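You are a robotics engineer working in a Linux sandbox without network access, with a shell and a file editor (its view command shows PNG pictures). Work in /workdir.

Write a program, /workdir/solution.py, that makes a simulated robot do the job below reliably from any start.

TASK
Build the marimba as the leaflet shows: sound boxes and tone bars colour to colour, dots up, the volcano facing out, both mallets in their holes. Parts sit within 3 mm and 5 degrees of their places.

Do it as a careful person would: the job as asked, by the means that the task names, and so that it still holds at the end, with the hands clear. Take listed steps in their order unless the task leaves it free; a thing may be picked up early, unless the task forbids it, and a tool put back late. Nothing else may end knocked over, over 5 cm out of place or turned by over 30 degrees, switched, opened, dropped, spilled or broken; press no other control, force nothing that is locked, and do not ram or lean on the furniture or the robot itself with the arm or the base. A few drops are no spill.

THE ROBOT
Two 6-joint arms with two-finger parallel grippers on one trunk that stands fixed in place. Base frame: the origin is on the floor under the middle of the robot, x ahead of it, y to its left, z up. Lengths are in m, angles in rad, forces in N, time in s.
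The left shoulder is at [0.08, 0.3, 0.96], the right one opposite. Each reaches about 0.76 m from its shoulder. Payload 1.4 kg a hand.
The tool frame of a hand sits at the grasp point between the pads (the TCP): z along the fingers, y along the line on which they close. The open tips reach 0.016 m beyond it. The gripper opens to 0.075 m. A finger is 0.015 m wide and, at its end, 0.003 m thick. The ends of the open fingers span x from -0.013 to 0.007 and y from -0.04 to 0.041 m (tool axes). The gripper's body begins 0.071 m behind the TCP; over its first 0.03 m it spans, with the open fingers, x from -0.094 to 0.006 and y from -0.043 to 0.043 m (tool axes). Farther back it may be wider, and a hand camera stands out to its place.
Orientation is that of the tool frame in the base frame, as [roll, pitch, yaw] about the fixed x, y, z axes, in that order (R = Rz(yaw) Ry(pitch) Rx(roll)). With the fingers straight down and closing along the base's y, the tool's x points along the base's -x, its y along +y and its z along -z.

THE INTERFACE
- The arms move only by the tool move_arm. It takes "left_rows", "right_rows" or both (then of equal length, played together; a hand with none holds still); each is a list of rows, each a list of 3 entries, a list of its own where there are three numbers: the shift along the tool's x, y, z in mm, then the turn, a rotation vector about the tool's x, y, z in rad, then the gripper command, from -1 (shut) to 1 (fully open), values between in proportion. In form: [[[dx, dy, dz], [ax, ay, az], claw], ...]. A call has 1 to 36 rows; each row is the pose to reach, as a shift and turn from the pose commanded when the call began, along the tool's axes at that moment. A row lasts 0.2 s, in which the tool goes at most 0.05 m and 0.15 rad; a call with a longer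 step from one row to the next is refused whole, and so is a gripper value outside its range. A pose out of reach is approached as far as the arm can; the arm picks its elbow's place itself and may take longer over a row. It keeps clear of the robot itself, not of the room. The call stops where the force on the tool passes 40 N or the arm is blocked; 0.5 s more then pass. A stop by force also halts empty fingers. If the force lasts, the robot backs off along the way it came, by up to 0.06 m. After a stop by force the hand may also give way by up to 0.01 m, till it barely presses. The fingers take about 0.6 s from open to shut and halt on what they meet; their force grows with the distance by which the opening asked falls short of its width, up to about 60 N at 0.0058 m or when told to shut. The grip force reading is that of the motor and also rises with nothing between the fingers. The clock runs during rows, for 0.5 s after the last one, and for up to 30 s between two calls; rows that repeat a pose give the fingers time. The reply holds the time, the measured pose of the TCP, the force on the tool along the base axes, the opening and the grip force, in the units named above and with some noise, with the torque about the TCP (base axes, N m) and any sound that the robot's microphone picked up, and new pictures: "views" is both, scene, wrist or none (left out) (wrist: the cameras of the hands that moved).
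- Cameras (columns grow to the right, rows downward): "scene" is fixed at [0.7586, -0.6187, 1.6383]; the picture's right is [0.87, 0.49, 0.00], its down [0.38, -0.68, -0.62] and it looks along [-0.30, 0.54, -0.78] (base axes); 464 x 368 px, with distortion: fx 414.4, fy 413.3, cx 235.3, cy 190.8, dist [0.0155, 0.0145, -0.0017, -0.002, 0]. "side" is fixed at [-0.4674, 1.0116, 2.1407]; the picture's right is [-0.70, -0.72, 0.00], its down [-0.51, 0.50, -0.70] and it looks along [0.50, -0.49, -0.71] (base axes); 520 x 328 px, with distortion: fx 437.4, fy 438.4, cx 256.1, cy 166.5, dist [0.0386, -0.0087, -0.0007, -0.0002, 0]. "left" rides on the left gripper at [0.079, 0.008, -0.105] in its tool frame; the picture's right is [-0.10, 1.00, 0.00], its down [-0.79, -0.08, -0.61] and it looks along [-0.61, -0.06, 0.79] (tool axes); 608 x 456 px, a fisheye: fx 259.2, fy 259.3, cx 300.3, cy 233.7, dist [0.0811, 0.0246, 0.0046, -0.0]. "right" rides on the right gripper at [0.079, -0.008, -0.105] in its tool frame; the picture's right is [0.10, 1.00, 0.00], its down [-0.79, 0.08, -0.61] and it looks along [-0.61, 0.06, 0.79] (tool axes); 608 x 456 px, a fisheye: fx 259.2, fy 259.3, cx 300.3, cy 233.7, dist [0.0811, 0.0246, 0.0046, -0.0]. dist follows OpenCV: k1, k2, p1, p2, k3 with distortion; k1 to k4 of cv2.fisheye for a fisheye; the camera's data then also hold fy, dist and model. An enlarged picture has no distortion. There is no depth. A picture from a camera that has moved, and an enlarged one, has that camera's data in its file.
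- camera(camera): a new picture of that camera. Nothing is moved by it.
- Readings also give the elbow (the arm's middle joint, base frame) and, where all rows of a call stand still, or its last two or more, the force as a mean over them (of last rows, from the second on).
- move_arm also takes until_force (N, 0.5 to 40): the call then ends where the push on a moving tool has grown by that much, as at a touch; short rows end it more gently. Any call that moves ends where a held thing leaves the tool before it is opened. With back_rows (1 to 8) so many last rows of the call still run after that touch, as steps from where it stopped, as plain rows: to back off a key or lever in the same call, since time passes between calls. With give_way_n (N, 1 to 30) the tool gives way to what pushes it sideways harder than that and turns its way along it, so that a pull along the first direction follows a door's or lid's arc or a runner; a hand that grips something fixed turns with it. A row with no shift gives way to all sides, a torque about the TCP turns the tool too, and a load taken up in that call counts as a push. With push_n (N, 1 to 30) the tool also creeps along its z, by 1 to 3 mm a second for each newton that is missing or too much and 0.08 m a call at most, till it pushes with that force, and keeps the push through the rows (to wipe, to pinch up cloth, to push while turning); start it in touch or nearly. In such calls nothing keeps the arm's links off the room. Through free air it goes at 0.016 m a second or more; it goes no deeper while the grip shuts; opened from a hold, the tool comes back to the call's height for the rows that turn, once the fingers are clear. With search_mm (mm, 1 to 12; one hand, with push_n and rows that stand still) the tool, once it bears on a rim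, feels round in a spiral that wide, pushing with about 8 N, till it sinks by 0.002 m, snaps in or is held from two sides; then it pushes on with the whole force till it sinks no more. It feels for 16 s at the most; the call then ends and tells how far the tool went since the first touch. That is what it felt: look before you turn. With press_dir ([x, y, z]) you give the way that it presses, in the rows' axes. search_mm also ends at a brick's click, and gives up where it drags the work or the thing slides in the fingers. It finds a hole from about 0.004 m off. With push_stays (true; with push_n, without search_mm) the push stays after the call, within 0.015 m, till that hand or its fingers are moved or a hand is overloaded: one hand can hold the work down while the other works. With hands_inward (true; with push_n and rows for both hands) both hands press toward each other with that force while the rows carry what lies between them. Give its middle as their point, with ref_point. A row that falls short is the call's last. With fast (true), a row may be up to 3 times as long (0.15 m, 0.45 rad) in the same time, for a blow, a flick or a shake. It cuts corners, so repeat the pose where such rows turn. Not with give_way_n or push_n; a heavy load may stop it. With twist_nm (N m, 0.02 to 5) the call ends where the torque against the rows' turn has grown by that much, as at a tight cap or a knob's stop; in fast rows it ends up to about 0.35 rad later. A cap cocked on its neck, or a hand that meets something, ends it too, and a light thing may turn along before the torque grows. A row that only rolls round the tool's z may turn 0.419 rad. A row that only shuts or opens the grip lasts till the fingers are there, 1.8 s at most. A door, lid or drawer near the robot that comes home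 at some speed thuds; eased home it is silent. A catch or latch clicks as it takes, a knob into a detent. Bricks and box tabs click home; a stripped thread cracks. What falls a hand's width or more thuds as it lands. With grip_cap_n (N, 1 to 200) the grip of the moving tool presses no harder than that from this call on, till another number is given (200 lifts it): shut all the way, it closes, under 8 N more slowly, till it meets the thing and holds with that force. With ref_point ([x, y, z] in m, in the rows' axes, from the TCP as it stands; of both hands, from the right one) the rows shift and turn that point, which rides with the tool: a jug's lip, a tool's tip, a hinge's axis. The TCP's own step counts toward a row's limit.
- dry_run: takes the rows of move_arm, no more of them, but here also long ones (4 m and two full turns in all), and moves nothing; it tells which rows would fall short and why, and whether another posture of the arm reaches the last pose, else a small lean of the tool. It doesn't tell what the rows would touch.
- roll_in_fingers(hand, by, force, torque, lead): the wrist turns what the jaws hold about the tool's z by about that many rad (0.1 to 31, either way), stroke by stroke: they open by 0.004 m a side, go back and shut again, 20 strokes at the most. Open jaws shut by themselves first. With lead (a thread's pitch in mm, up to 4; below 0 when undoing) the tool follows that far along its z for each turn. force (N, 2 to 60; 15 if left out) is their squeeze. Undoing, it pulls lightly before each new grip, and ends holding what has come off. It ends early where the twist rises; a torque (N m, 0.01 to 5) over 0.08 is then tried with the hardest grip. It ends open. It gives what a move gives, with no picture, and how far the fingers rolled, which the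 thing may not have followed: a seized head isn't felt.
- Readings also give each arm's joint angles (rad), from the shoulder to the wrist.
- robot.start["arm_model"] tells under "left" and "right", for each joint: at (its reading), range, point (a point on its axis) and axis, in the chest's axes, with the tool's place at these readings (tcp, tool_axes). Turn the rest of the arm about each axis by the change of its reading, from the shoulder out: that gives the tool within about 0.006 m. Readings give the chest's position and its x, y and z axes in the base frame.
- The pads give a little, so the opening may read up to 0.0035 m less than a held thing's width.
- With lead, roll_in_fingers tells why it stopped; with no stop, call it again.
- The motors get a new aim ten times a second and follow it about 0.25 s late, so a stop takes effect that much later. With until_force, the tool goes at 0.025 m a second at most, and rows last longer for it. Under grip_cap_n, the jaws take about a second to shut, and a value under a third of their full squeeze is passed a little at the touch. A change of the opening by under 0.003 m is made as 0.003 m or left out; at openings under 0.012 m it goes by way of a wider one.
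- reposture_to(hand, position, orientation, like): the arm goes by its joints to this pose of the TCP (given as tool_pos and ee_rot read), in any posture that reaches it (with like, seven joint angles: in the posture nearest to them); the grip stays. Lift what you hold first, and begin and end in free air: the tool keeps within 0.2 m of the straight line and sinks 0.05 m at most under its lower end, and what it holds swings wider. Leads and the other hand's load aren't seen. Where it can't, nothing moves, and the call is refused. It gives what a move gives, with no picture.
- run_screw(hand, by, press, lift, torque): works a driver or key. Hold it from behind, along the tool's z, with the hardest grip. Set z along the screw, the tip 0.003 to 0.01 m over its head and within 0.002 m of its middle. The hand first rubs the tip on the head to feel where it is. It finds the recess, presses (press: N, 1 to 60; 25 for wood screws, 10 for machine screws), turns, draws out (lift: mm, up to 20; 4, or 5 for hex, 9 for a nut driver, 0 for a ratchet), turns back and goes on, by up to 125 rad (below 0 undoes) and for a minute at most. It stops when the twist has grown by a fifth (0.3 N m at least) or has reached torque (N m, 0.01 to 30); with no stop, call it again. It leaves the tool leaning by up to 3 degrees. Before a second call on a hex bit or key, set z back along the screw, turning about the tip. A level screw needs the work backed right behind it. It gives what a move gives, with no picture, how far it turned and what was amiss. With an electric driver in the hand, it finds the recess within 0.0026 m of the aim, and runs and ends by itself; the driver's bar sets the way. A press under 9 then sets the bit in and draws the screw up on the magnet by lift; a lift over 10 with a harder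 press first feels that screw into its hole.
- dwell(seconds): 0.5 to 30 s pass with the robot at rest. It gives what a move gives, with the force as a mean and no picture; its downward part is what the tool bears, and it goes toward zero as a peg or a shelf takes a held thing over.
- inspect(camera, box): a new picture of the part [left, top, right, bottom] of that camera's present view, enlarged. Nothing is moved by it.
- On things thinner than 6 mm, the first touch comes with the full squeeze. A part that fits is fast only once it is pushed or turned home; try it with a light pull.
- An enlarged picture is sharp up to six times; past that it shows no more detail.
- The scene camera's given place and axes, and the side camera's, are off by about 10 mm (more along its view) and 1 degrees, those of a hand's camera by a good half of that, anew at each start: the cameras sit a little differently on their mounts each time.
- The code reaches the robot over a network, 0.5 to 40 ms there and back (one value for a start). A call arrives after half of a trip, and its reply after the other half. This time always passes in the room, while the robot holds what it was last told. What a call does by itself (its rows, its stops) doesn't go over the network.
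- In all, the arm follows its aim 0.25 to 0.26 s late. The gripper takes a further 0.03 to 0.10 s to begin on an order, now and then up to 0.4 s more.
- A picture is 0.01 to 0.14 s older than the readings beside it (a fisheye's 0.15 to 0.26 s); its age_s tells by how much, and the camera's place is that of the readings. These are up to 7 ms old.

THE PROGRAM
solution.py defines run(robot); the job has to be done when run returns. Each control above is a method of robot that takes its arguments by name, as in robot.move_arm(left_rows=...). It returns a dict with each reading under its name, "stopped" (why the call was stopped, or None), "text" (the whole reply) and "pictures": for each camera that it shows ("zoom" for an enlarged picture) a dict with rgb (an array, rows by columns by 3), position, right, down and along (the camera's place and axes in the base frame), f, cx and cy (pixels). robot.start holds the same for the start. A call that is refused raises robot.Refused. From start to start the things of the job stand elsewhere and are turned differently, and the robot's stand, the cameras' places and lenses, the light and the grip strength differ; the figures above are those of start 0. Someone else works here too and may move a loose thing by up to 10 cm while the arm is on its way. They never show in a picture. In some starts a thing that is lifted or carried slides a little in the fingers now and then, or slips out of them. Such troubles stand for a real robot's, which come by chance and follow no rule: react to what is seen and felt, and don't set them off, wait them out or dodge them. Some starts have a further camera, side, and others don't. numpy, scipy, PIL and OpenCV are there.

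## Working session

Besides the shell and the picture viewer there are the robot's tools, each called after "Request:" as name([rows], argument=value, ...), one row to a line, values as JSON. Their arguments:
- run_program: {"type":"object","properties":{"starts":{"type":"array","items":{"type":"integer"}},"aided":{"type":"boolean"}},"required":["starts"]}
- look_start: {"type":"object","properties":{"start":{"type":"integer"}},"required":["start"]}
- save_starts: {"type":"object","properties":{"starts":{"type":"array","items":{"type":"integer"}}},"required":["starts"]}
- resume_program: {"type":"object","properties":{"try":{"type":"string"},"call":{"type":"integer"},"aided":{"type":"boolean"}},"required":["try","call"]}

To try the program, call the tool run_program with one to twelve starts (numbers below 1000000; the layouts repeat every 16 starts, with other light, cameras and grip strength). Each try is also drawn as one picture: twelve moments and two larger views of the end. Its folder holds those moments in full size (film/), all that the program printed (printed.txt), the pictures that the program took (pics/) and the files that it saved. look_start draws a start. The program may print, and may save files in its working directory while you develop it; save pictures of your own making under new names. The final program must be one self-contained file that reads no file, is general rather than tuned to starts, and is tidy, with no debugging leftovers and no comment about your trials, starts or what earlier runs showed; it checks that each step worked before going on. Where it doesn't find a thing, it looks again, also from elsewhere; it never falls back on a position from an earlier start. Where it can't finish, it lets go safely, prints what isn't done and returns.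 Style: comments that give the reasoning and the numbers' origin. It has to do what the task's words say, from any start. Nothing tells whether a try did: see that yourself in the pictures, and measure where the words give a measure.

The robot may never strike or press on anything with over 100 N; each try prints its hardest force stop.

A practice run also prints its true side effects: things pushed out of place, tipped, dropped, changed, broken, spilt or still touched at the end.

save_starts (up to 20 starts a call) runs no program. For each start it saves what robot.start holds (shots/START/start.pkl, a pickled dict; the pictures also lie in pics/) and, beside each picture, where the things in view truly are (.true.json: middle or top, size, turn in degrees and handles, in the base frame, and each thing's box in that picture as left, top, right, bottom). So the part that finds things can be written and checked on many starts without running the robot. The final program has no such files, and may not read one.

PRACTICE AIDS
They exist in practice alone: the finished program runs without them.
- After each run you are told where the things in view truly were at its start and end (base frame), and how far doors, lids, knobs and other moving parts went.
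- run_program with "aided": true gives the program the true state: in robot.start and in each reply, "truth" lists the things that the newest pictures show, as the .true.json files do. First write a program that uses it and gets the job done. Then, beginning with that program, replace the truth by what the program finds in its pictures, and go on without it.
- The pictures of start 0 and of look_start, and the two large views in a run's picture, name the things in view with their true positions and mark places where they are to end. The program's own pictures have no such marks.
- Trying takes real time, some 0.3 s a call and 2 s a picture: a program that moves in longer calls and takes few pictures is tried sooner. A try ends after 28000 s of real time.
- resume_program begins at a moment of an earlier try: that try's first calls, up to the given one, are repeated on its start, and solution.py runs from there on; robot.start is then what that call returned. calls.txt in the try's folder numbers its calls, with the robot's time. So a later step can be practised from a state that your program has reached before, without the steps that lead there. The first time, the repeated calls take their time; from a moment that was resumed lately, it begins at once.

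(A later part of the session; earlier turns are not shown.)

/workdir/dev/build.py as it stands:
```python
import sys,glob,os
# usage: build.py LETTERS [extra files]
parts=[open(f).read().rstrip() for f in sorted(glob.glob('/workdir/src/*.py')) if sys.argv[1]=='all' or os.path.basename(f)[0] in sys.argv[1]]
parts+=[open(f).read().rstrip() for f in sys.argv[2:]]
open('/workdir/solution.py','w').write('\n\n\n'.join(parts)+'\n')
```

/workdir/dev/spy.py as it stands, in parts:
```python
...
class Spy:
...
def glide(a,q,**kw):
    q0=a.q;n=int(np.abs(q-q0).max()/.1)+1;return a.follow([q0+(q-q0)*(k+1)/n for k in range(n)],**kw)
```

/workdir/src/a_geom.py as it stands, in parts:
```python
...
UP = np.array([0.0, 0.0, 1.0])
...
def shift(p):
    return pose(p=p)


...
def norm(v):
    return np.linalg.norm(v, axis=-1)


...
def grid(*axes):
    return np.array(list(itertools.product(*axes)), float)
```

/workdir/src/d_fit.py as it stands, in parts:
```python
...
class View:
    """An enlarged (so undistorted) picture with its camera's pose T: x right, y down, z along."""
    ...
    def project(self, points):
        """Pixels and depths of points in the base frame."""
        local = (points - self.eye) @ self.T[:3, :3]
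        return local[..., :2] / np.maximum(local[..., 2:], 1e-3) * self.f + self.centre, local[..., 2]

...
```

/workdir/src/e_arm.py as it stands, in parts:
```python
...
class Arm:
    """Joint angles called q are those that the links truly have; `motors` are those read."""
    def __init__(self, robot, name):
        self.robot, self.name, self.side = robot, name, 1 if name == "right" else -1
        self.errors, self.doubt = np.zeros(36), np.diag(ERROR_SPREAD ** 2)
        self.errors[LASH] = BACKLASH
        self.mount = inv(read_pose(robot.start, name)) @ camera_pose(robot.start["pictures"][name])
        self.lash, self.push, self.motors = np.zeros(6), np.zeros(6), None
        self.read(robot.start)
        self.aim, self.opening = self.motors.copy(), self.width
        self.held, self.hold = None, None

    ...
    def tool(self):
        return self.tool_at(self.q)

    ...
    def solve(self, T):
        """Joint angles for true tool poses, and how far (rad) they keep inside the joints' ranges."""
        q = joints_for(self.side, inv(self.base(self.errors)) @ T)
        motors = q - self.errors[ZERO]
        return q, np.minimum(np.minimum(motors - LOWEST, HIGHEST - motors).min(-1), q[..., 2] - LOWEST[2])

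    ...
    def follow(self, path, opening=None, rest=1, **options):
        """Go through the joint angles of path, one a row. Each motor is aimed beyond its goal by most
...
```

```bash
cd /workdir && cat dev/x1.py dev/x2.py dev/m3.py dev/m6.py; cat shots/0/pics/000_scene.true.json | head -c 1500
```

```text
import pickle,time
class Spy:
    def __init__(s,robot): s.r=robot;s.log=[];s.start=robot.start;s.Refused=robot.Refused
    def __getattr__(s,n):
        def call(**kw):
            t=time.time();r=getattr(s.r,n)(**kw);s.log.append((n,kw,{k:v for k,v in r.items() if k!='pictures'},time.time()-t));return r
        return call
def glide(a,q,**kw):
    q0=a.q;n=int(np.abs(q-q0).max()/.1)+1;return a.follow([q0+(q-q0)*(k+1)/n for k in range(n)],**kw)
def run(robot):
    np.set_printoptions(precision=1,suppress=True,linewidth=170)
    robot=Spy(robot);L,R=Arm(robot,'left'),Arm(robot,'right');rng=np.random.default_rng(0);t0=time.time()
    for a in (L,R): glide(a,np.array([-.3,0,1.4,1.4,1.57,0]))
    for a,q0 in((R,[.4,.6,1.0,1.2,1.57,0]),(R,[.3,.1,1.6,1.2,1.3,1.]),(L,[.2,.9,.6,1.1,1.7,-1.5])):
        q0=np.array(q0);glide(a,q0);T0=a.tool_at(q0);print('big',(q0-a.q)*1000)
        for k in range(8):
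            T=shift(rng.normal(size=3)*(.002 if k<5 else .01))@T0;q=a.solve(T)[0]
            print('step',(q-a.q)*1000);glide(a,q)
            for i in range(5):
                print('   ',(q-a.q)*1000,round(gap(a.tool,T)[0]*1000,2),'lag',(a.aim-a.motors)*1000)
                if gap(a.tool,T)[0]<.0004: break
                a.settle(q,.0004,1)
        m=a.motors.copy();a.read(robot.dwell(seconds=5));print('creep',(a.motors-m)*1000)
        glide(a,np.array([-.3,0,1.4,1.4,1.57,0]))
    # proximity
    TL=pose(rx(-.8)@rz(-np.pi/2)@FINGERS_DOWN,(.38,.02,1.08))
    glide(L,L.solve(TL)[0],opening=.03);print(L.solve(TL))
    for roll in (np.pi/2,0):
      for d in(.12,.06,.04,.03,.02,.01,0,-.01):
        TR=pose(rx(.8)@rz(roll)@FINGERS_DOWN,(.38,.02-d,1.08))
        if d<=.02 and roll: break
        q,m=R.solve(TR)
        try: r=glide(R,q,opening=.075,views='scene' if d in(.03,-.01) else 'none')
        except Setback as e: print(e);break
        print(roll,d,m,(R.tool[:3,3]-TR[:3,3])*1000,r['text'].split('\n')[-1][-150:],len(r['text']))
      glide(R,R.solve(shift((0,-.12,0))@R.tool)[0])
    pickle.dump(robot.log,open('log.pkl','wb'))
    print('\n'*20,len(robot.log),time.time()-t0,r['t'])
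def run(robot):
    robot=Spy(robot);L,R=Arm(robot,'left'),Arm(robot,'right');t0=time.time();out={}
    fx=robot.start['truth'][0]['centre'][0];home=np.array([-.3,0,1.4,1.4,1.57,0])
    for a in (L,R):
        glide(a,a.solve(shift((0,0,1.02-a.tool[2,3]))@a.tool)[0]);glide(a,home)
    qs=[[-.2,.9,.62,.9,1.7,-.5],[-.2,.6,1.0,1.2,1.57,0],[-.2,.2,1.6,1.0,1.3,1.]]
    if abs(fx-.536)<.002:
        for q0 in qs[:2]:
            q0=np.array(q0);glide(L,q0)
            for j in (2,1):
                L.send([q0]*3);rec=[]
                for d in list(range(0,60,6))+list(range(60,-60,-6))+list(range(-60,1,6)):
                    aim=q0.copy();aim[j]+=d/1000;L.send([aim]);rec.append((d,*(L.motors-q0)*1000))
                out[q0[2],j]=np.array(rec)
    else:
        for q0 in qs:
            q0=np.array(q0);glide(L,q0);T=L.tool_at(q0);rec=[]
            for n,h in((4,.02),(2,.02),(8,.02)):
                way=L.solve(shift(np.outer(np.linspace(h,0,n+1),UP))@T)[0];sg=np.where(way[-1]>=way[0],1,-1)
                back=way-np.outer(np.linspace(1,0,n+1),np.maximum(.016-np.abs(way[-1]-way[0]),0)*sg)
                corr=np.zeros(6)
                for k in range(7):
                    L.send([L.aim_for(back[0],-sg,1)]*2+[L.aim_for(q,sg,1)+corr for q in list(back)+[back[-1]]])
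                    rec.append((n,k,*(L.q-q0)*1000,*(L.tool[:3,3]-T[:3,3])*1000))
                    if k>=2: corr+=(q0-L.q)*.8
                for k in range(1,5):
                    q=L.solve(shift((0,0,-.003*k))@T)[0];L.send([L.aim_for(q,sg,1)+corr]);rec.append((n,-k,*(L.q-q)*1000,*(L.tool[:3,3]-L.tool_at(q)[:3,3])*1000))
            out[q0[2]]=np.array(rec)
    pickle.dump(out,open('out.pkl','wb'));pickle.dump(robot.log,open('log.pkl','wb'))
    print(t0,time.time())
from lib import *
import kin
from scipy.optimize import least_squares
D=pickle.load(open('v/arm.pkl','rb'))
def chain(h,q):
    s=kin.SIDE[h];o=np.array([.06,-s*.3,.96]);A=rz(s*q[0]);p2=o+A@[.02,0,0];p3=p2+A@ry(q[1])@[0,0,.264];p4=p3+A@ry(q[1]+q[2]-np.pi/2)@[.245,0,.06]
    B=A@ry(q[1]+q[2]+q[3]-np.pi);p5=p4+B@[0,0,-.074];R=B@rx(-s*(q[4]-np.pi/2))@rz(-s*q[5])@kin.DOWN
    return np.array([o,p2,p3,p4,p5,p5]),np.array([s*UP,A[:,1],A[:,1],A[:,1],-s*B[:,0],s*R[:,2]]),pose(R,p5+R@[.044,0,.1663])
def grav(h,q):
    P,A,T=chain(h,q);cs=[(P[1]+P[2])/2,(P[2]+P[3])/2,(P[3]+P[4])/2,P[4],spot(T,[-.035,0,-.1])];ms=[1.3,1.0,.45,.4,.7]
    return np.array([0]+[sum(np.cross(c-P[j],[0,0,-9.81*m])@A[j] for c,m in zip(cs[j-1:],ms[j-1:])) for j in range(1,6)])
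if __name__=='__main__':
 for s in D:
  rows=[r for r in D[s] if r['m'][0]>.5]
  for r in rows:
    r['P'],r['A'],Tk=chain(r['h'],r['q']);r['g']=grav(r['h'],r['q']);r['qc']=kin.ik(r['h'],r['cmd']);r['qr']=kin.ik(r['h'],r['read'])
  def design(r,terms):
    c=np.array([r['T'][:3,3]+r['T'][:3,2]*.25])[0]   # measured point: where the camera looks
    tw=lambda a,p:np.r_[np.cross(a,c-p),a]
    J=np.array([tw(a,p) for a,p in zip(r['A'],r['P'])]).T;R=r['T0'][:3,:3];k=r['h']=='right'
    M=np.array([np.r_[a,0,0,0] for a in R.T]+[tw(a,r['T0'][:3,3]) for a in R.T]).T
    cols=[J*.03,M*([.005]*3+[.01]*3)]
    if 'sag' in terms: cols.append(J*r['g']*.01)
    if 'sgn' in terms: cols.append(J*np.tanh(r['g']/.1)*.01)
    if 'dir' in terms: cols.append(J*np.sign(r['q']-r['qprev'])*.01)
    if 'lag' in terms: cols.append(J*(r['qc']-r['qr'])*1)
    if 'scale' in terms: cols.append(J*(r['q']-[.4,.3,1.4,.7,1.57,0])*.02)
    if 'base' in terms: cols.append(np.array([np.r_[a,0,0,0]*.003 for a in np.eye(3)]+[tw(a,r['P'][0])*.005 for a in np.eye(3)]).T)
    X=np.hstack(cols);W=np.array([np.r_[1,0,0,0,0,0]*.002,np.r_[0,1,0,0,0,0]*.002,tw(UP,[.5,0,0])*.004]).T
    w=rlog(r['T'][:3,:3]@R.T);y=np.r_[r['T'][:3,3]-r['T0'][:3,3]+np.cross(w,c-r['T'][:3,3]),w]
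    return np.hstack([X*(1-k),X*k,W]),y
  for terms in (['base'],['base','dir'],['base','lag'],['base','dir','sag'],['base','dir','scale'],['base','dir','sag','sgn']):
    X,y=zip(*[design(r,terms) for r in rows]);X=np.array(X);y=np.array(y);w=np.array([1/.0008]*3+[1/.003]*3)
    A=(X*w[:,None]).reshape(-1,X.shape[2]);b=(y*w).ravel();H=A.T@A+np.eye(A.shape[1]);x=np.linalg.solve(H,A.T@b)
    loo=[]
    for i in range(len(rows)):
        Ai=A[6*i:6*i+6];xi=np.linalg.solve(H-Ai.T@Ai,A.T@b-Ai.T@b[6*i:6*i+6]);loo.append(y[i]-X[i]@xi)
    loo=np.array(loo);print(s,terms,'LOO rms mm',np.sqrt((loo[:,:3]**2).mean(0))*1000,'deg',np.sqrt((loo[:,3:]**2).mean(0))/DEG)
    if terms==['base','dir','sag']:
        n=(len(x)-3)//2;print(x[:n].reshape(-1,6),'\n',x[n:2*n].reshape(-1,6),x[-3:])
from lib import *
from scipy.optimize import minimize
st=pickle.load(open('shots/10/start.pkl','rb'))
class Rb: start=st
a=Arm(Rb,'right')
PT=np.array([[0,.04,.018],[0,-.04,.018],[.1,0,-.105],[-.1,.065,-.05],[-.1,-.065,-.05],[0,.065,-.06],[0,-.065,-.06]])
ax=unit([0,-.27,1])
want=[((.27,.42,1.13),(.42,.47)),((.42,.50,1.12),(.62,.36)),((.50,.38,1.12),(.58,.12)),((.60,.20,1.12),(.70,.14)),((.52,.08,1.14),(.42,.18)),((.40,.08,1.12),(.34,.08)),((.22,.12,1.14),(.46,.02)),((.20,.28,1.14),(.33,.18)),((.25,.33,1.05),(.54,.10))]
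rng=np.random.default_rng(0);Q=rng.uniform(LOWEST+.05,HIGHEST-.05,(400000,6));Q[:,0]=rng.uniform(-.8,1.2,len(Q));Q=Q[Q[:,2]>.8]
def cost(Q,c,t):
    P,A,T=chain(1,Q);C=T@a.mount;pts=carry(T,PT);c=np.array([c[0],-c[1],c[2]]);t=np.array([t[0],-t[1],.77])
    ang=np.arccos(np.clip((unit(t-C[...,:3,3])*(C[...,:3,:3]@ax)).sum(-1),-1,1))
    bad=np.maximum(.985-pts[...,2].min(-1),0)+np.maximum(pts[...,0].max(-1)-.63,0)+np.maximum(1.02-P[...,3:,2].min(-1),0)+np.maximum(.17-pts[...,0].min(-1),0)
    lim=(np.maximum(LOWEST+[0,.05,.3,.05,.05,.05]-Q,0)+np.maximum(Q-HIGHEST+.05,0)).sum(-1)
    return (norm(C[...,:3,3]-c)/.04)**2+(ang/.1)**2+(bad/.003)**2+(lim/.01)**2
out=[]
for c,t in want:
    k=cost(Q,c,t);rs=sorted([minimize(cost,Q[i],(c,t)) for i in np.argsort(k)[:4]],key=lambda r:r.fun);q=rs[0].x;out.append(q);print(q,round(rs[0].fun,1),(chain(1,q)[2]@a.mount)[:3,3],chain(1,q)[2][:3,3])
out=np.array([[-.9,-.1,1.6,1.4,1.57,0]]+out+[[-.9,-.1,1.6,1.4,1.57,0]])
for p,q in zip(out,out[1:]):
    w=p+(q-p)*np.linspace(0,1,30)[:,None];pts=carry(chain(1,w)[2],PT);print(pts[...,2].min().round(3),pts[...,0].max().round(3),end=' | ')
print(out[1:-1].round(2).tolist())
{"time_s": 0.0, "things": [{"name": "marimba frame", "centre": [0.568, 0.109, 0.82], "size": [0.462, 0.174, 0.161], "yaw": -90.0, "tilt": 0, "foot_top_z": [0.74, 0.901], "box": [230, 84, 362, 258]}, {"name": "red sound box", "centre": [0.442, 0.026, 0.754], "size": [0.03, 0.046, 0.12], "yaw": -82.0, "tilt": 89, "foot_top_z": [0.739, 0.77], "box": [229, 165, 249, 203]}, {"name": "red dotted tone bar", "centre": [0.632, 0.498, 0.746], "size": [0.03, 0.19, 0.013], "yaw": -11.0, "tilt": 0, "foot_top_z": [0.74, 0.753], "box": [357, 88, 378, 113]}, {"name": "orange sound box", "centre": [0.445, 0.205, 0.758], "size": [0.03, 0.046,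 0.113], "yaw": -176.0, "tilt": 89, "foot_top_z": [0.738, 0.778], "box": [258, 121, 279, 155]}, {"name": "orange dotted tone bar", "centre": [0.48, -0.294, 0.746], "size": [0.03, 0.181, 0.013], "yaw": 5.0, "tilt": 0, "foot_top_z": [0.74, 0.753], "box": [159, 252, 210, 328]}, {"name": "yellow sound box", "centre": [0.441, -0.065, 0.77], "size": [0.03, 0.046, 0.106], "yaw": -86.0, "tilt": 62, "foot_top_z": [0.729, 0.811], "box": [206, 179, 241, 220]}, {"name": "yellow dotted tone bar", "centre": [0.329, 0.492, 0.746], "size": [0.03, 0.172, 0.013], "yaw": -3.0, "tilt": 0, "foot_top_z": [0.74, 0.753], "box": [257, 62, 287, 90]}, {"name": "green sound box", "centre": [0.375, 0.285, 0.797], "size": [0.03, 0.046, 0.099], "yaw": -90.0, "tilt": 0, "foot_top_z": [0.748, 0.847], "box": [250, 87, 269, 118]}, {"name": "green dotted tone bar", "centre": [0.425, -0.272, 
```

View /workdir/v/m9_0.png

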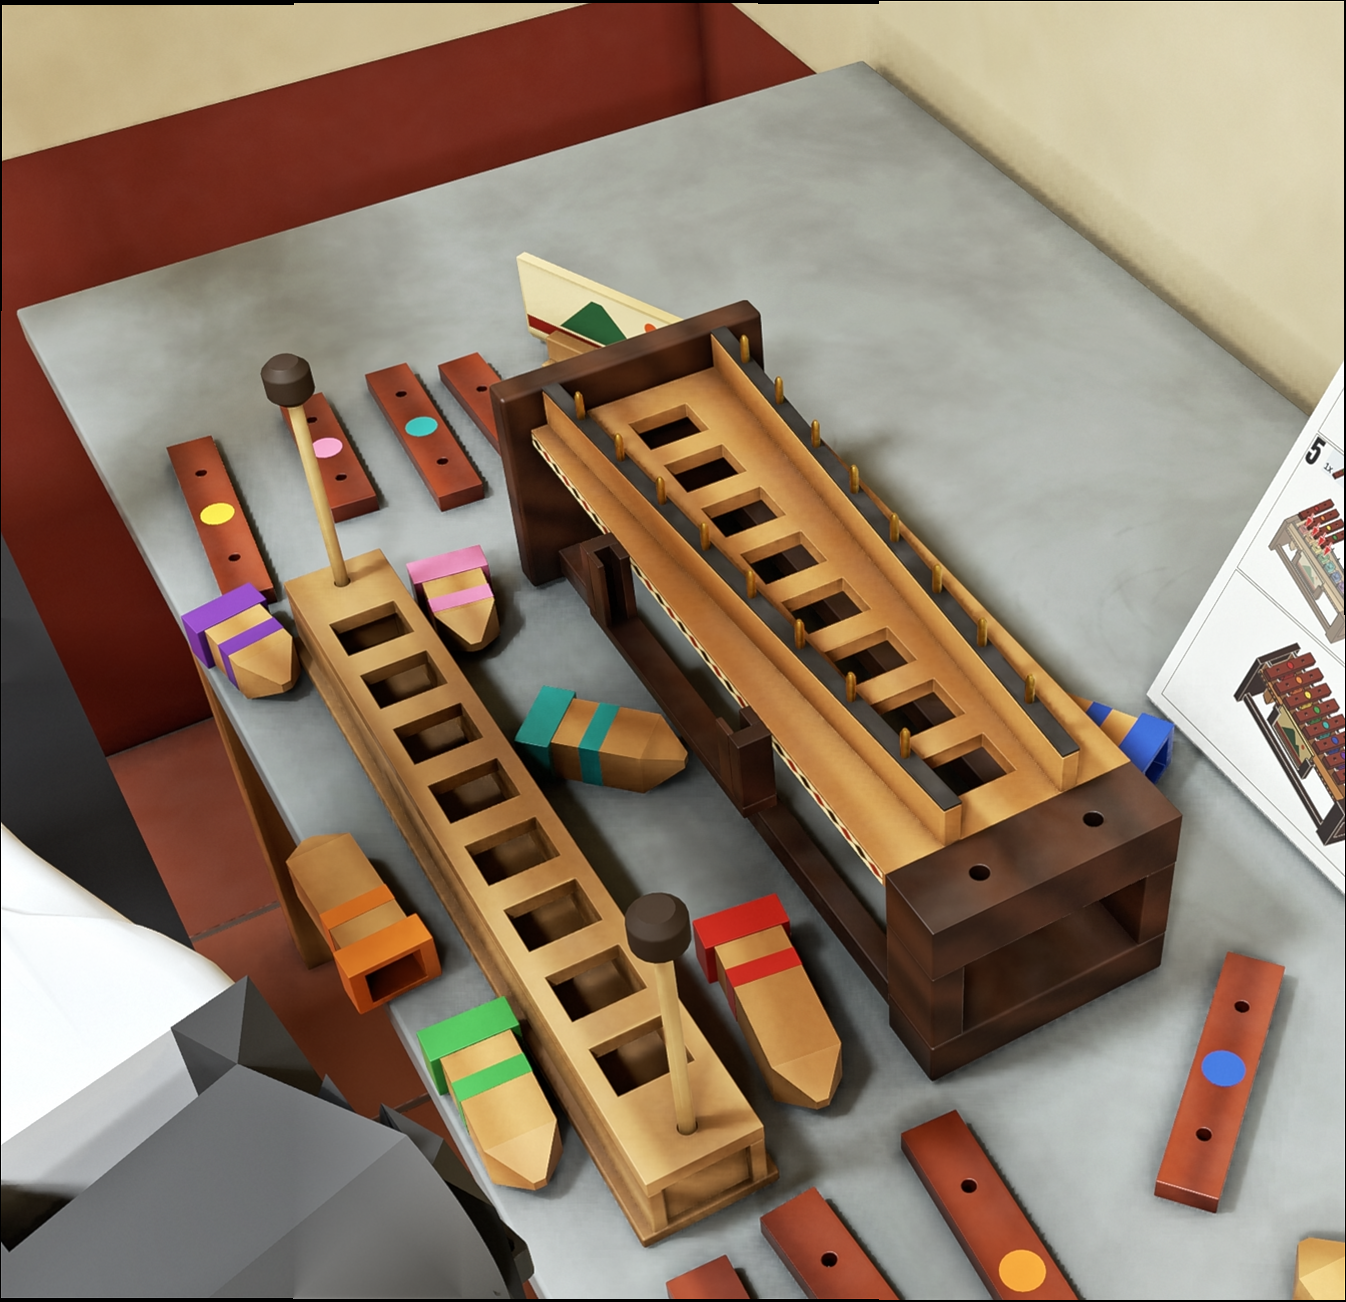

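```bash
cd /workdir && cat > dev/x3.py <<'EOF'
SURVEY=[[-0.05,0.04,1.73,1.22,1.99,-0.78],[-0.21,0.33,1.3,1.11,1.53,-1.38],[0.06,0.38,1.2,1.22,1.34,-1.66],[0.42,0.62,1.1,0.91,1.89,-1.96],[0.72,0.49,1.23,1.44,2.0,-1.96],[0.88,0.2,1.57,1.3,1.79,-1.96],[0.08,-0.22,1.97,0.93,1.31,-0.48],[0.32,-0.16,1.86,1.04,1.19,1.1],[-0.54,-0.18,2.07,1.44,0.95,0.67]]
def run(robot):
    import json
    robot=Spy(robot);L,R=Arm(robot,'left'),Arm(robot,'right');t0=time.time();home=np.array([-.9,-.1,1.6,1.4,1.57,0]);rec=[]
    def keep(cam,r,a=None):
        p=r['pictures']['zoom'];rec.append(dict(cam=cam,pic={k:(cv2.imencode('.png',v)[1] if k=='rgb' else v) for k,v in p.items()},arms={b.name:(b.motors.copy(),b.lash.copy(),b.width) for b in (L,R)}))
    for a in (L,R):
        if a.tool[2,3]<1.0: a.follow(a.solve(shift(np.outer(np.linspace(0,1.02-a.tool[2,3],6)[1:],UP))@a.tool)[0])
        glide(a,home)
    for cam in ('scene','side'):
        if cam not in robot.start['pictures']: continue
        v=View(robot.start['pictures'][cam]);uv=v.project(grid((.17,.87),(-.6,.6),(.74,.8)))[0];lo=np.maximum(uv.min(0),0);hi=np.minimum(uv.max(0),v.size)
        size=.5*v.f/norm(v.eye-[.5,0,.75]);n=np.maximum(np.round((hi-lo)/size),1).astype(int);step=(hi-lo)/n
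        for i in grid(range(n[0]),range(n[1])):
            box=np.r_[np.maximum(lo+i*step-6,0),np.minimum(lo+(i+1)*step+6,v.size)].round().astype(int).tolist()
            keep(cam,robot.inspect(camera=cam,box=box))
    for a in (L,R):
        for q in SURVEY:
            glide(a,np.array(q),rest=2);r=robot.inspect(camera=a.name,box=[110,45,490,300]);keep(a.name,r)
        r=glide(a,home)
    st={k:v for k,v in robot.start.items()}
    pickle.dump((st,rec),open('survey.pkl','wb'))
    print(len(rec),round(time.time()-t0),r['t'])
EOF
python dev/build.py abde dev/spy.py dev/x3.py
```

```text
(no output)
```

Request:
run_program(starts=[0,1,2,3,4,5,6,7])

```text
start 0: the program crashed; ended at 0 s after 1 calls; force stops 0; side effects: none; picture: runs/009_start0/film.png
truly, at the start (base frame, m): marimba frame middle [0.568, 0.109, 0.82], turned -90.0 degrees; red sound box middle [0.442, 0.026, 0.754], turned -82.0 degrees; red dotted tone bar middle [0.632, 0.498, 0.746], turned -11.0 degrees; orange sound box middle [0.445, 0.205, 0.758], turned -176.0 degrees; orange dotted tone bar middle [0.48, -0.294, 0.746], turned 5.0 degrees; yellow sound box middle [0.441, -0.065, 0.77], turned -86.0 degrees; yellow dotted tone bar middle [0.329, 0.492, 0.746], turned -3.0 degrees; green sound box middle [0.375, 0.285, 0.797], turned -90.0 degrees; green dotted tone bar middle [0.425, -0.272, 0.746], turned -1.0 degrees; teal sound box middle [0.707, 0.22, 0.754], turned -13.0 degrees; teal dotted tone bar middle [0.48, 0.519, 0.746], turned 7.0 degrees; blue sound box middle [0.633, -0.202, 0.754], turned 55.0 degrees; blue dotted tone bar middle [0.539, -0.33, 0.746], turned 178.0 degrees; purple sound box middle [0.319, 0.344, 0.754], turned -98.0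 degrees; purple dotted tone bar middle [0.367, -0.362, 0.746], turned 0.0 degrees; pink sound box middle [0.375, 0.085, 0.783], turned -90.0 degrees
truly, at the end (base frame, m): marimba frame middle [0.568, 0.109, 0.82], turned -90.0 degrees; red sound box middle [0.442, 0.026, 0.754], turned -82.0 degrees; red dotted tone bar middle [0.632, 0.498, 0.746], turned -11.0 degrees; orange sound box middle [0.445, 0.205, 0.758], turned -176.0 degrees; orange dotted tone bar middle [0.48, -0.294, 0.746], turned 5.0 degrees; yellow sound box middle [0.441, -0.065, 0.77], turned -86.0 degrees; yellow dotted tone bar middle [0.329, 0.492, 0.746], turned -3.0 degrees; green sound box middle [0.375, 0.285, 0.797], turned -90.0 degrees; green dotted tone bar middle [0.425, -0.272, 0.746], turned -1.0 degrees; teal sound box middle [0.707, 0.22, 0.754], turned -13.0 degrees; teal dotted tone bar middle [0.48, 0.519, 0.746], turned 7.0 degrees; blue sound box middle [0.633, -0.202, 0.754], turned 55.0 degrees; blue dotted tone bar middle [0.539, -0.33, 0.746], turned 178.0 degrees; purple sound box middle [0.319, 0.344, 0.754], turned -98.0 degrees; purple dotted tone bar middle [0.367, -0.362, 0.746], turned 0.0 degrees; pink sound box middle [0.375, 0.085, 0.783], turned -90.0 degrees
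Traceback (most recent call last):
  File "solution.py", line 706, in run
    glide(a,home)
    ~~~~~^^^^^^^^
  File "solution.py", line 695, in glide
    q0=a.q;n=int(np.abs(q-q0).max()/.1)+1;return a.follow([q0+(q-q0)*(k+1)/n for k in range(n)],**kw)
                                                 ~~~~~~~~^^^^^^^^^^^^^^^^^^^^^^^^^^^^^^^^^^^^^^^^^^^^
  File "solution.py", line 665, in follow
    reply = self.send(aims + [aim] * rest, opening, **options)
  File "solution.py", line 643, in send
    reply = self.robot.move_arm(**{self.name + "_rows": rows}, **options)
  File "solution.py", line 692, in call
    t=time.time();r=getattr(s.r,n)(**kw);s.log.append((n,kw,{k:v for k,v in r.items() if k!='pictures'},time.time()-t));return r
                    ~~~~~~~~~~~~~~^^^^^^
Refused: 1.0053333333333336 is not a number from -1 to 1

start 1: the program ran to its end; ended at 70 s after 52 calls; force stops 0; side effects: none; picture: runs/009_start1/film.png
truly, at the start (base frame, m): marimba frame middle [0.468, -0.041, 0.82], turned -90.0 degrees; red sound box middle [0.359, -0.105, 0.768], turned -67.0 degrees; red dotted tone bar middle [0.455, 0.32, 0.746], turned -178.0 degrees; orange sound box middle [0.275, 0.035, 0.804], turned -90.0 degrees; orange dotted tone bar middle [0.394, -0.403, 0.746], turned 9.0 degrees; yellow sound box middle [0.338, -0.275, 0.754], turned 74.0 degrees; yellow dotted tone bar middle [0.254, 0.359, 0.746], turned 0.0 degrees; green sound box middle [0.211, 0.163, 0.758], turned 0.0 degrees; green dotted tone bar middle [0.3, -0.444, 0.746], turned 170.0 degrees; teal sound box middle [0.384, 0.301, 0.754], turned -121.0 degrees; teal dotted tone bar middle [0.656, 0.076, 0.746], turned 156.0 degrees; blue sound box middle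 [0.633, -0.076, 0.754], turned 173.0 degrees; blue dotted tone bar middle [0.532, -0.408, 0.746], turned -114.0 degrees; purple sound box middle [0.216, -0.044, 0.779], turned -116.0 degrees; purple dotted tone bar middle [0.228, -0.467, 0.746], turned 4.0 degrees; pink sound box middle [0.345, -0.043, 0.754], turned 42.0 degrees
truly, at the end (base frame, m): marimba frame middle [0.468, -0.041, 0.82], turned -90.0 degrees; red sound box middle [0.359, -0.105, 0.768], turned -67.0 degrees; red dotted tone bar middle [0.455, 0.32, 0.746], turned -178.0 degrees; orange sound box middle [0.275, 0.035, 0.804], turned -90.0 degrees; orange dotted tone bar middle [0.394, -0.403, 0.746], turned 9.0 degrees; yellow sound box middle [0.338, -0.275, 0.754], turned 74.0 degrees; yellow dotted tone bar middle [0.254, 0.359, 0.746], turned 0.0 degrees; green sound box middle [0.211, 0.163, 0.758], turned 0.0 degrees; green dotted tone bar middle [0.3, -0.444, 0.746], turned 170.0 degrees; teal sound box middle [0.384, 0.301, 0.754], turned -121.0 degrees; teal dotted tone bar middle [0.656, 0.076, 0.746], turned 156.0 degrees; blue sound box middle [0.633, -0.076, 0.754], turned 173.0 degrees; blue dotted tone bar middle [0.532, -0.408, 0.746], turned -114.0 degrees; purple sound box middle [0.216, -0.044, 0.779], turned -116.0 degrees; purple dotted tone bar middle [0.228, -0.467, 0.746], turned 4.0 degrees; pink sound box middle [0.345, -0.043, 0.754], turned 42.0 degrees
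30 118 70.1

start 2: the program ran to its end; ended at 71 s after 48 calls; force stops 0; side effects: none; picture: runs/009_start2/film.png
truly, at the start (base frame, m): marimba frame middle [0.582, 0.01, 0.82], turned 160.0 degrees; red sound box middle [0.275, -0.115, 0.808], turned -90.0 degrees; red dotted tone bar middle [0.522, 0.215, 0.746], turned -90.0 degrees; orange sound box middle [0.214, -0.167, 0.754], turned 89.0 degrees; orange dotted tone bar middle [0.437, -0.261, 0.746], turned -75.0 degrees; yellow sound box middle [0.275, -0.215, 0.801], turned -90.0 degrees; yellow dotted tone bar middle [0.247, 0.368, 0.746], turned 11.0 degrees; green sound box middle [0.275, 0.135, 0.797], turned -90.0 degrees; green dotted tone bar middle [0.407, -0.455, 0.746], turned 6.0 degrees; teal sound box middle [0.275, -0.015, 0.794], turned -90.0 degrees; teal dotted tone bar middle [0.478, 0.415, 0.746], turned 167.0 degrees; blue sound box middle [0.275, -0.165, 0.79], turned -90.0 degrees; blue dotted tone bar middle [0.532, -0.486, 0.746], turned 168.0 degrees; purple sound box middle [0.275, 0.085, 0.787], turned -90.0 degrees; purple dotted tone bar middle [0.287, -0.364, 0.746], turned 154.0 degrees; pink sound box middle [0.275, -0.065, 0.783], turned -90.0 degrees
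truly, at the end (base frame, m): marimba frame middle [0.582, 0.01, 0.82], turned 160.0 degrees; red sound box middle [0.275, -0.115, 0.808], turned -90.0 degrees; red dotted tone bar middle [0.522, 0.215, 0.746], turned -90.0 degrees; orange sound box middle [0.214, -0.167, 0.754], turned 89.0 degrees; orange dotted tone bar middle [0.437, -0.261, 0.746], turned -75.0 degrees; yellow sound box middle [0.275, -0.215, 0.801], turned -90.0 degrees; yellow dotted tone bar middle [0.247, 0.368, 0.746], turned 11.0 degrees; green sound box middle [0.275, 0.135, 0.797], turned -90.0 degrees; green dotted tone bar middle [0.407, -0.455, 0.746], turned 6.0 degrees; teal sound box middle [0.275, -0.015, 0.794], turned -90.0 degrees; teal dotted tone bar middle [0.478, 0.415, 0.746], turned 167.0 degrees; blue sound box middle [0.275, -0.165, 0.79], turned -90.0 degrees; blue dotted tone bar middle [0.532, -0.486, 0.746], turned 168.0 degrees; purple sound box middle [0.275, 0.085, 0.787], turned -90.0 degrees; purple dotted tone bar middle [0.287, -0.364, 0.746], turned 154.0 degrees; pink sound box middle [0.275, -0.065, 0.783], turned -90.0 degrees
26 115 70.6

start 3: the program ran to its end; ended at 71 s after 52 calls; force stops 0; side effects: none; picture: runs/009_start3/film.png
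truly, at the start (base frame, m): marimba frame middle [0.52, 0.101, 0.82], turned -90.0 degrees; red sound box middle [0.266, 0.24, 0.754], turned -94.0 degrees; red dotted tone bar middle [0.687, 0.306, 0.746], turned -1.0 degrees; orange sound box middle [0.269, 0.139, 0.797], turned 24.0 degrees; orange dotted tone bar middle [0.439, -0.272, 0.746], turned 6.0 degrees; yellow sound box middle [0.266, -0.087, 0.758], turned -10.0 degrees; yellow dotted tone bar middle [0.284, 0.512, 0.746], turned -1.0 degrees; green sound box middle [0.391, 0.311, 0.754], turned 70.0 degrees; green dotted tone bar middle [0.371, -0.23, 0.746], turned -7.0 degrees; teal sound box middle [0.257, 0.065, 0.754], turned 87.0 degrees; teal dotted tone bar middle [0.459, 0.482, 0.746], turned -9.0 degrees; blue sound box middle [0.388, -0.003, 0.754], turned 60.0 degrees; blue dotted tone bar middle [0.579, -0.346, 0.746], turned -48.0 degrees; purple sound box middle [0.391, 0.133, 0.754], turned -96.0 degrees; purple dotted tone bar middle [0.283, -0.225, 0.746], turned -2.0 degrees; pink sound box middle [0.344, 0.393, 0.758], turned 47.0 degrees
truly, at the end (base frame, m): marimba frame middle [0.52, 0.101, 0.82], turned -90.0 degrees; red sound box middle [0.266, 0.24, 0.754], turned -94.0 degrees; red dotted tone bar middle [0.687, 0.306, 0.746], turned -1.0 degrees; orange sound box middle [0.269, 0.139, 0.797], turned 24.0 degrees; orange dotted tone bar middle [0.439, -0.272, 0.746], turned 6.0 degrees; yellow sound box middle [0.266, -0.087, 0.758], turned -10.0 degrees; yellow dotted tone bar middle [0.284, 0.512, 0.746], turned -1.0 degrees; green sound box middle [0.391, 0.311, 0.754], turned 70.0 degrees; green dotted tone bar middle [0.371, -0.23, 0.746], turned -7.0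 degrees; teal sound box middle [0.257, 0.065, 0.754], turned 87.0 degrees; teal dotted tone bar middle [0.459, 0.482, 0.746], turned -9.0 degrees; blue sound box middle [0.388, -0.003, 0.754], turned 60.0 degrees; blue dotted tone bar middle [0.579, -0.346, 0.746], turned -48.0 degrees; purple sound box middle [0.391, 0.133, 0.754], turned -96.0 degrees; purple dotted tone bar middle [0.283, -0.225, 0.746], turned -2.0 degrees; pink sound box middle [0.344, 0.393, 0.758], turned 47.0 degrees
30 121 70.7

start 4: the program crashed; ended at 0 s after 1 calls; force stops 0; side effects: none; picture: runs/009_start4/film.png
truly, at the start (base frame, m): marimba frame middle [0.568, 0.059, 0.82], turned -90.0 degrees; red sound box middle [0.613, -0.23, 0.754], turned -154.0 degrees; red dotted tone bar middle [0.559, 0.437, 0.746], turned -5.0 degrees; orange sound box middle [0.308, 0.299, 0.754], turned -122.0 degrees; orange dotted tone bar middle [0.489, -0.36, 0.746], turned 8.0 degrees; yellow sound box middle [0.311, -0.106, 0.754], turned 104.0 degrees; yellow dotted tone bar middle [0.354, 0.458, 0.746], turned 1.0 degrees; green sound box middle [0.795, 0.25, 0.754], turned -139.0 degrees; green dotted tone bar middle [0.416, -0.329, 0.746], turned -5.0 degrees; teal sound box middle [0.31, 0.135, 0.754], turned -105.0 degrees; teal dotted tone bar middle [0.489, 0.424, 0.746], turned -3.0 degrees; blue sound box middle [0.3, 0.013, 0.754], turned 76.0 degrees; blue dotted tone bar middle [0.624, -0.325, 0.746], turned -80.0 degrees; purple sound box middle [0.439, 0.037, 0.754], turned -87.0 degrees; purple dotted tone bar middle [0.353, -0.354, 0.746], turned -173.0 degrees; pink sound box middle [0.375, 0.035, 0.783], turned -90.0 degrees
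truly, at the end (base frame, m): marimba frame middle [0.568, 0.059, 0.82], turned -90.0 degrees; red sound box middle [0.613, -0.23, 0.754], turned -154.0 degrees; red dotted tone bar middle [0.559, 0.437, 0.746], turned -5.0 degrees; orange sound box middle [0.308, 0.299, 0.754], turned -122.0 degrees; orange dotted tone bar middle [0.489, -0.36, 0.746], turned 8.0 degrees; yellow sound box middle [0.311, -0.106, 0.754], turned 104.0 degrees; yellow dotted tone bar middle [0.354, 0.458, 0.746], turned 1.0 degrees; green sound box middle [0.795, 0.25, 0.754], turned -139.0 degrees; green dotted tone bar middle [0.416, -0.329, 0.746], turned -5.0 degrees; teal sound box middle [0.31, 0.135, 0.754], turned -105.0 degrees; teal dotted tone bar middle [0.489, 0.424, 0.746], turned -3.0 degrees; blue sound box middle [0.3, 0.013, 0.754], turned 76.0 degrees; blue dotted tone bar middle [0.624, -0.325, 0.746], turned -80.0 degrees; purple sound box middle [0.439, 0.037, 0.754], turned -87.0 degrees; purple dotted tone bar middle [0.353, -0.354, 0.746], turned -173.0 degrees; pink sound box middle [0.375, 0.035, 0.783], turned -90.0 degrees
Traceback (most recent call last):
  File "solution.py", line 706, in run
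    glide(a,home)
    ~~~~~^^^^^^^^
  File "solution.py", line 695, in glide
    q0=a.q;n=int(np.abs(q-q0).max()/.1)+1;return a.follow([q0+(q-q0)*(k+1)/n for k in range(n)],**kw)
                                                 ~~~~~~~~^^^^^^^^^^^^^^^^^^^^^^^^^^^^^^^^^^^^^^^^^^^^
  File "solution.py", line 665, in follow
    reply = self.send(aims + [aim] * rest, opening, **options)
  File "solution.py", line 643, in send
    reply = self.robot.move_arm(**{self.name + "_rows": rows}, **options)
  File "solution.py", line 692, in call
    t=time.time();r=getattr(s.r,n)(**kw);s.log.append((n,kw,{k:v for k,v in r.items() if k!='pictures'},time.time()-t));return r
                    ~~~~~~~~~~~~~~^^^^^^
Refused: 1.0026666666666668 is not a number from -1 to 1

start 5: the program ran to its end; ended at 73 s after 52 calls; force stops 0; side effects: none; picture: runs/009_start5/film.png
truly, at the start (base frame, m): marimba frame middle [0.487, 0.074, 0.82], turned -91.0 degrees; red sound box middle [0.275, -0.015, 0.808], turned -90.0 degrees; red dotted tone bar middle [0.455, 0.443, 0.746], turned 4.0 degrees; orange sound box middle [0.359, 0.101, 0.773], turned -154.0 degrees; orange dotted tone bar middle [0.432, -0.324, 0.746], turned 7.0 degrees; yellow sound box middle [0.193, -0.02, 0.768], turned 83.0 degrees; yellow dotted tone bar middle [0.26, 0.446, 0.746], turned -4.0 degrees; green sound box middle [0.275, 0.235, 0.797], turned -90.0 degrees; green dotted tone bar middle [0.338, -0.395, 0.746], turned -26.0 degrees; teal sound box middle [0.205, 0.058, 0.754], turned -96.0 degrees; teal dotted tone bar middle [0.391, 0.453, 0.746], turned -3.0 degrees; blue sound box middle [0.333, -0.224, 0.754], turned 50.0 degrees; blue dotted tone bar middle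 [0.535, -0.318, 0.746], turned -164.0 degrees; purple sound box middle [0.342, 0.154, 0.754], turned 83.0 degrees; purple dotted tone bar middle [0.235, -0.272, 0.746], turned -10.0 degrees; pink sound box middle [0.215, 0.234, 0.754], turned -124.0 degrees
truly, at the end (base frame, m): marimba frame middle [0.487, 0.074, 0.82], turned -91.0 degrees; red sound box middle [0.275, -0.015, 0.808], turned -90.0 degrees; red dotted tone bar middle [0.455, 0.443, 0.746], turned 4.0 degrees; orange sound box middle [0.359, 0.101, 0.773], turned -154.0 degrees; orange dotted tone bar middle [0.432, -0.324, 0.746], turned 7.0 degrees; yellow sound box middle [0.193, -0.02, 0.768], turned 83.0 degrees; yellow dotted tone bar middle [0.26, 0.446, 0.746], turned -4.0 degrees; green sound box middle [0.275, 0.235, 0.797], turned -90.0 degrees; green dotted tone bar middle [0.338, -0.395, 0.746], turned -26.0 degrees; teal sound box middle [0.205, 0.058, 0.754], turned -96.0 degrees; teal dotted tone bar middle [0.391, 0.453, 0.746], turned -3.0 degrees; blue sound box middle [0.333, -0.224, 0.754], turned 50.0 degrees; blue dotted tone bar middle [0.535, -0.318, 0.746], turned -164.0 degrees; purple sound box middle [0.342, 0.154, 0.754], turned 83.0 degrees; purple dotted tone bar middle [0.235, -0.272, 0.746], turned -10.0 degrees; pink sound box middle [0.215, 0.234, 0.754], turned -124.0 degrees
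28 123 72.8

start 6: the program ran to its end; ended at 70 s after 50 calls; force stops 0; side effects: none; picture: runs/009_start6/film.png
truly, at the start (base frame, m): marimba frame middle [0.518, -0.041, 0.82], turned -90.0 degrees; red sound box middle [0.325, -0.115, 0.808], turned -90.0 degrees; red dotted tone bar middle [0.525, 0.356, 0.746], turned 21.0 degrees; orange sound box middle [0.325, 0.035, 0.804], turned -90.0 degrees; orange dotted tone bar middle [0.425, -0.403, 0.746], turned 3.0 degrees; yellow sound box middle [0.399, -0.189, 0.754], turned -96.0 degrees; yellow dotted tone bar middle [0.31, 0.381, 0.746], turned 0.0 degrees; green sound box middle [0.325, 0.135, 0.797], turned -90.0 degrees; green dotted tone bar middle [0.362, -0.418, 0.746], turned -3.0 degrees; teal sound box middle [0.679, -0.107, 0.754], turned 149.0 degrees; teal dotted tone bar middle [0.433, 0.364, 0.746], turned 6.0 degrees; blue sound box middle [0.391, 0.026, 0.754], turned -85.0 degrees; blue dotted tone bar middle [0.571, -0.508, 0.746], turned -161.0 degrees; purple sound box middle [0.254, 0.137, 0.754], turned -101.0 degrees; purple dotted tone bar middle [0.288, -0.379, 0.746], turned -9.0 degrees; pink sound box middle [0.325, -0.065, 0.783], turned -90.0 degrees
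truly, at the end (base frame, m): marimba frame middle [0.518, -0.041, 0.82], turned -90.0 degrees; red sound box middle [0.325, -0.115, 0.808], turned -90.0 degrees; red dotted tone bar middle [0.525, 0.356, 0.746], turned 21.0 degrees; orange sound box middle [0.325, 0.035, 0.804], turned -90.0 degrees; orange dotted tone bar middle [0.425, -0.403, 0.746], turned 3.0 degrees; yellow sound box middle [0.399, -0.189, 0.754], turned -96.0 degrees; yellow dotted tone bar middle [0.31, 0.381, 0.746], turned 0.0 degrees; green sound box middle [0.325, 0.135, 0.797], turned -90.0 degrees; green dotted tone bar middle [0.362, -0.418, 0.746], turned -3.0 degrees; teal sound box middle [0.679, -0.107, 0.754], turned 149.0 degrees; teal dotted tone bar middle [0.433, 0.364, 0.746], turned 6.0 degrees; blue sound box middle [0.391, 0.026, 0.754], turned -85.0 degrees; blue dotted tone bar middle [0.571, -0.508, 0.746], turned -161.0 degrees; purple sound box middle [0.254, 0.137, 0.754], turned -101.0 degrees; purple dotted tone bar middle [0.288, -0.379, 0.746], turned -9.0 degrees; pink sound box middle [0.325, -0.065, 0.783], turned -90.0 degrees
28 115 70.5

start 7: the program ran to its end; ended at 72 s after 52 calls; force stops 0; side effects: none; picture: runs/009_start7/film.png
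truly, at the start (base frame, m): marimba frame middle [0.418, 0.009, 0.82], turned -90.0 degrees; red sound box middle [0.339, -0.261, 0.754], turned -48.0 degrees; red dotted tone bar middle [0.408, 0.37, 0.746], turned -1.0 degrees; orange sound box middle [0.216, 0.071, 0.804], turned -90.0 degrees; orange dotted tone bar middle [0.391, -0.477, 0.746], turned 29.0 degrees; yellow sound box middle [0.304, -0.096, 0.768], turned -76.0 degrees; yellow dotted tone bar middle [0.255, 0.413, 0.746], turned 1.0 degrees; green sound box middle [0.29, 0.241, 0.754], turned -90.0 degrees; green dotted tone bar middle [0.286, -0.344, 0.746], turned 14.0 degrees; teal sound box middle [0.287, -0.014, 0.754], turned -59.0 degrees; teal dotted tone bar middle [0.672, 0.114, 0.746], turned -4.0 degrees; blue sound box middle [0.216, -0.129, 0.79], turned -90.0 degrees; blue dotted tone bar middle [0.478, -0.3, 0.746], turned -125.0 degrees; purple sound box middle [0.334, 0.325, 0.754], turned -38.0 degrees; purple dotted tone bar middle [0.199, -0.358, 0.746], turned 14.0 degrees; pink sound box middle [0.216, -0.029, 0.783], turned -90.0 degrees
truly, at the end (base frame, m): marimba frame middle [0.418, 0.009, 0.82], turned -90.0 degrees; red sound box middle [0.339, -0.261, 0.754], turned -48.0 degrees; red dotted tone bar middle [0.408, 0.37, 0.746], turned -1.0 degrees; orange sound box middle [0.216, 0.071, 0.804], turned -90.0 degrees; orange dotted tone bar middle [0.391, -0.477, 0.746], turned 29.0 degrees; yellow sound box middle [0.304, -0.096, 0.768], turned -76.0 degrees; yellow dotted tone bar middle [0.255, 0.413, 0.746], turned 1.0 degrees; green sound box middle [0.29, 0.241, 0.754], turned -90.0 degrees; green dotted tone bar middle [0.286, -0.344, 0.746],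 turned 14.0 degrees; teal sound box middle [0.287, -0.014, 0.754], turned -59.0 degrees; teal dotted tone bar middle [0.672, 0.114, 0.746], turned -4.0 degrees; blue sound box middle [0.216, -0.129, 0.79], turned -90.0 degrees; blue dotted tone bar middle [0.478, -0.3, 0.746], turned -125.0 degrees; purple sound box middle [0.334, 0.325, 0.754], turned -38.0 degrees; purple dotted tone bar middle [0.199, -0.358, 0.746], turned 14.0 degrees; pink sound box middle [0.216, -0.029, 0.783], turned -90.0 degrees
30 117 71.8
```

```bash
cd /workdir; ls runs; tail -qn 1 runs/*/printed.txt | tail -8 | cut -c1-200
```

```text
002_start1
003_start9
004_start0
005_start13
005_start5
005_start8
005_start9
006_start13
006_start9
007_start10
008_start10
008_start3
009_start0
009_start1
009_start2
009_start3
009_start4
009_start5
009_start6
009_start7
Refused: 1.0053333333333336 is not a number from -1 to 1
30 118 70.1
26 115 70.6
30 121 70.7
Refused: 1.0026666666666668 is not a number from -1 to 1
28 123 72.8
28 115 70.5
30 117 71.8
```

```bash
cd /workdir && sed -i 's/self.aim, self.opening = self.motors.copy(), self.width/self.aim, self.opening = self.motors.copy(), min(self.width, FULL_OPENING)/' src/e_arm.py && python dev/build.py abde dev/spy.py dev/x3.py
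```

```text
(no output)
```

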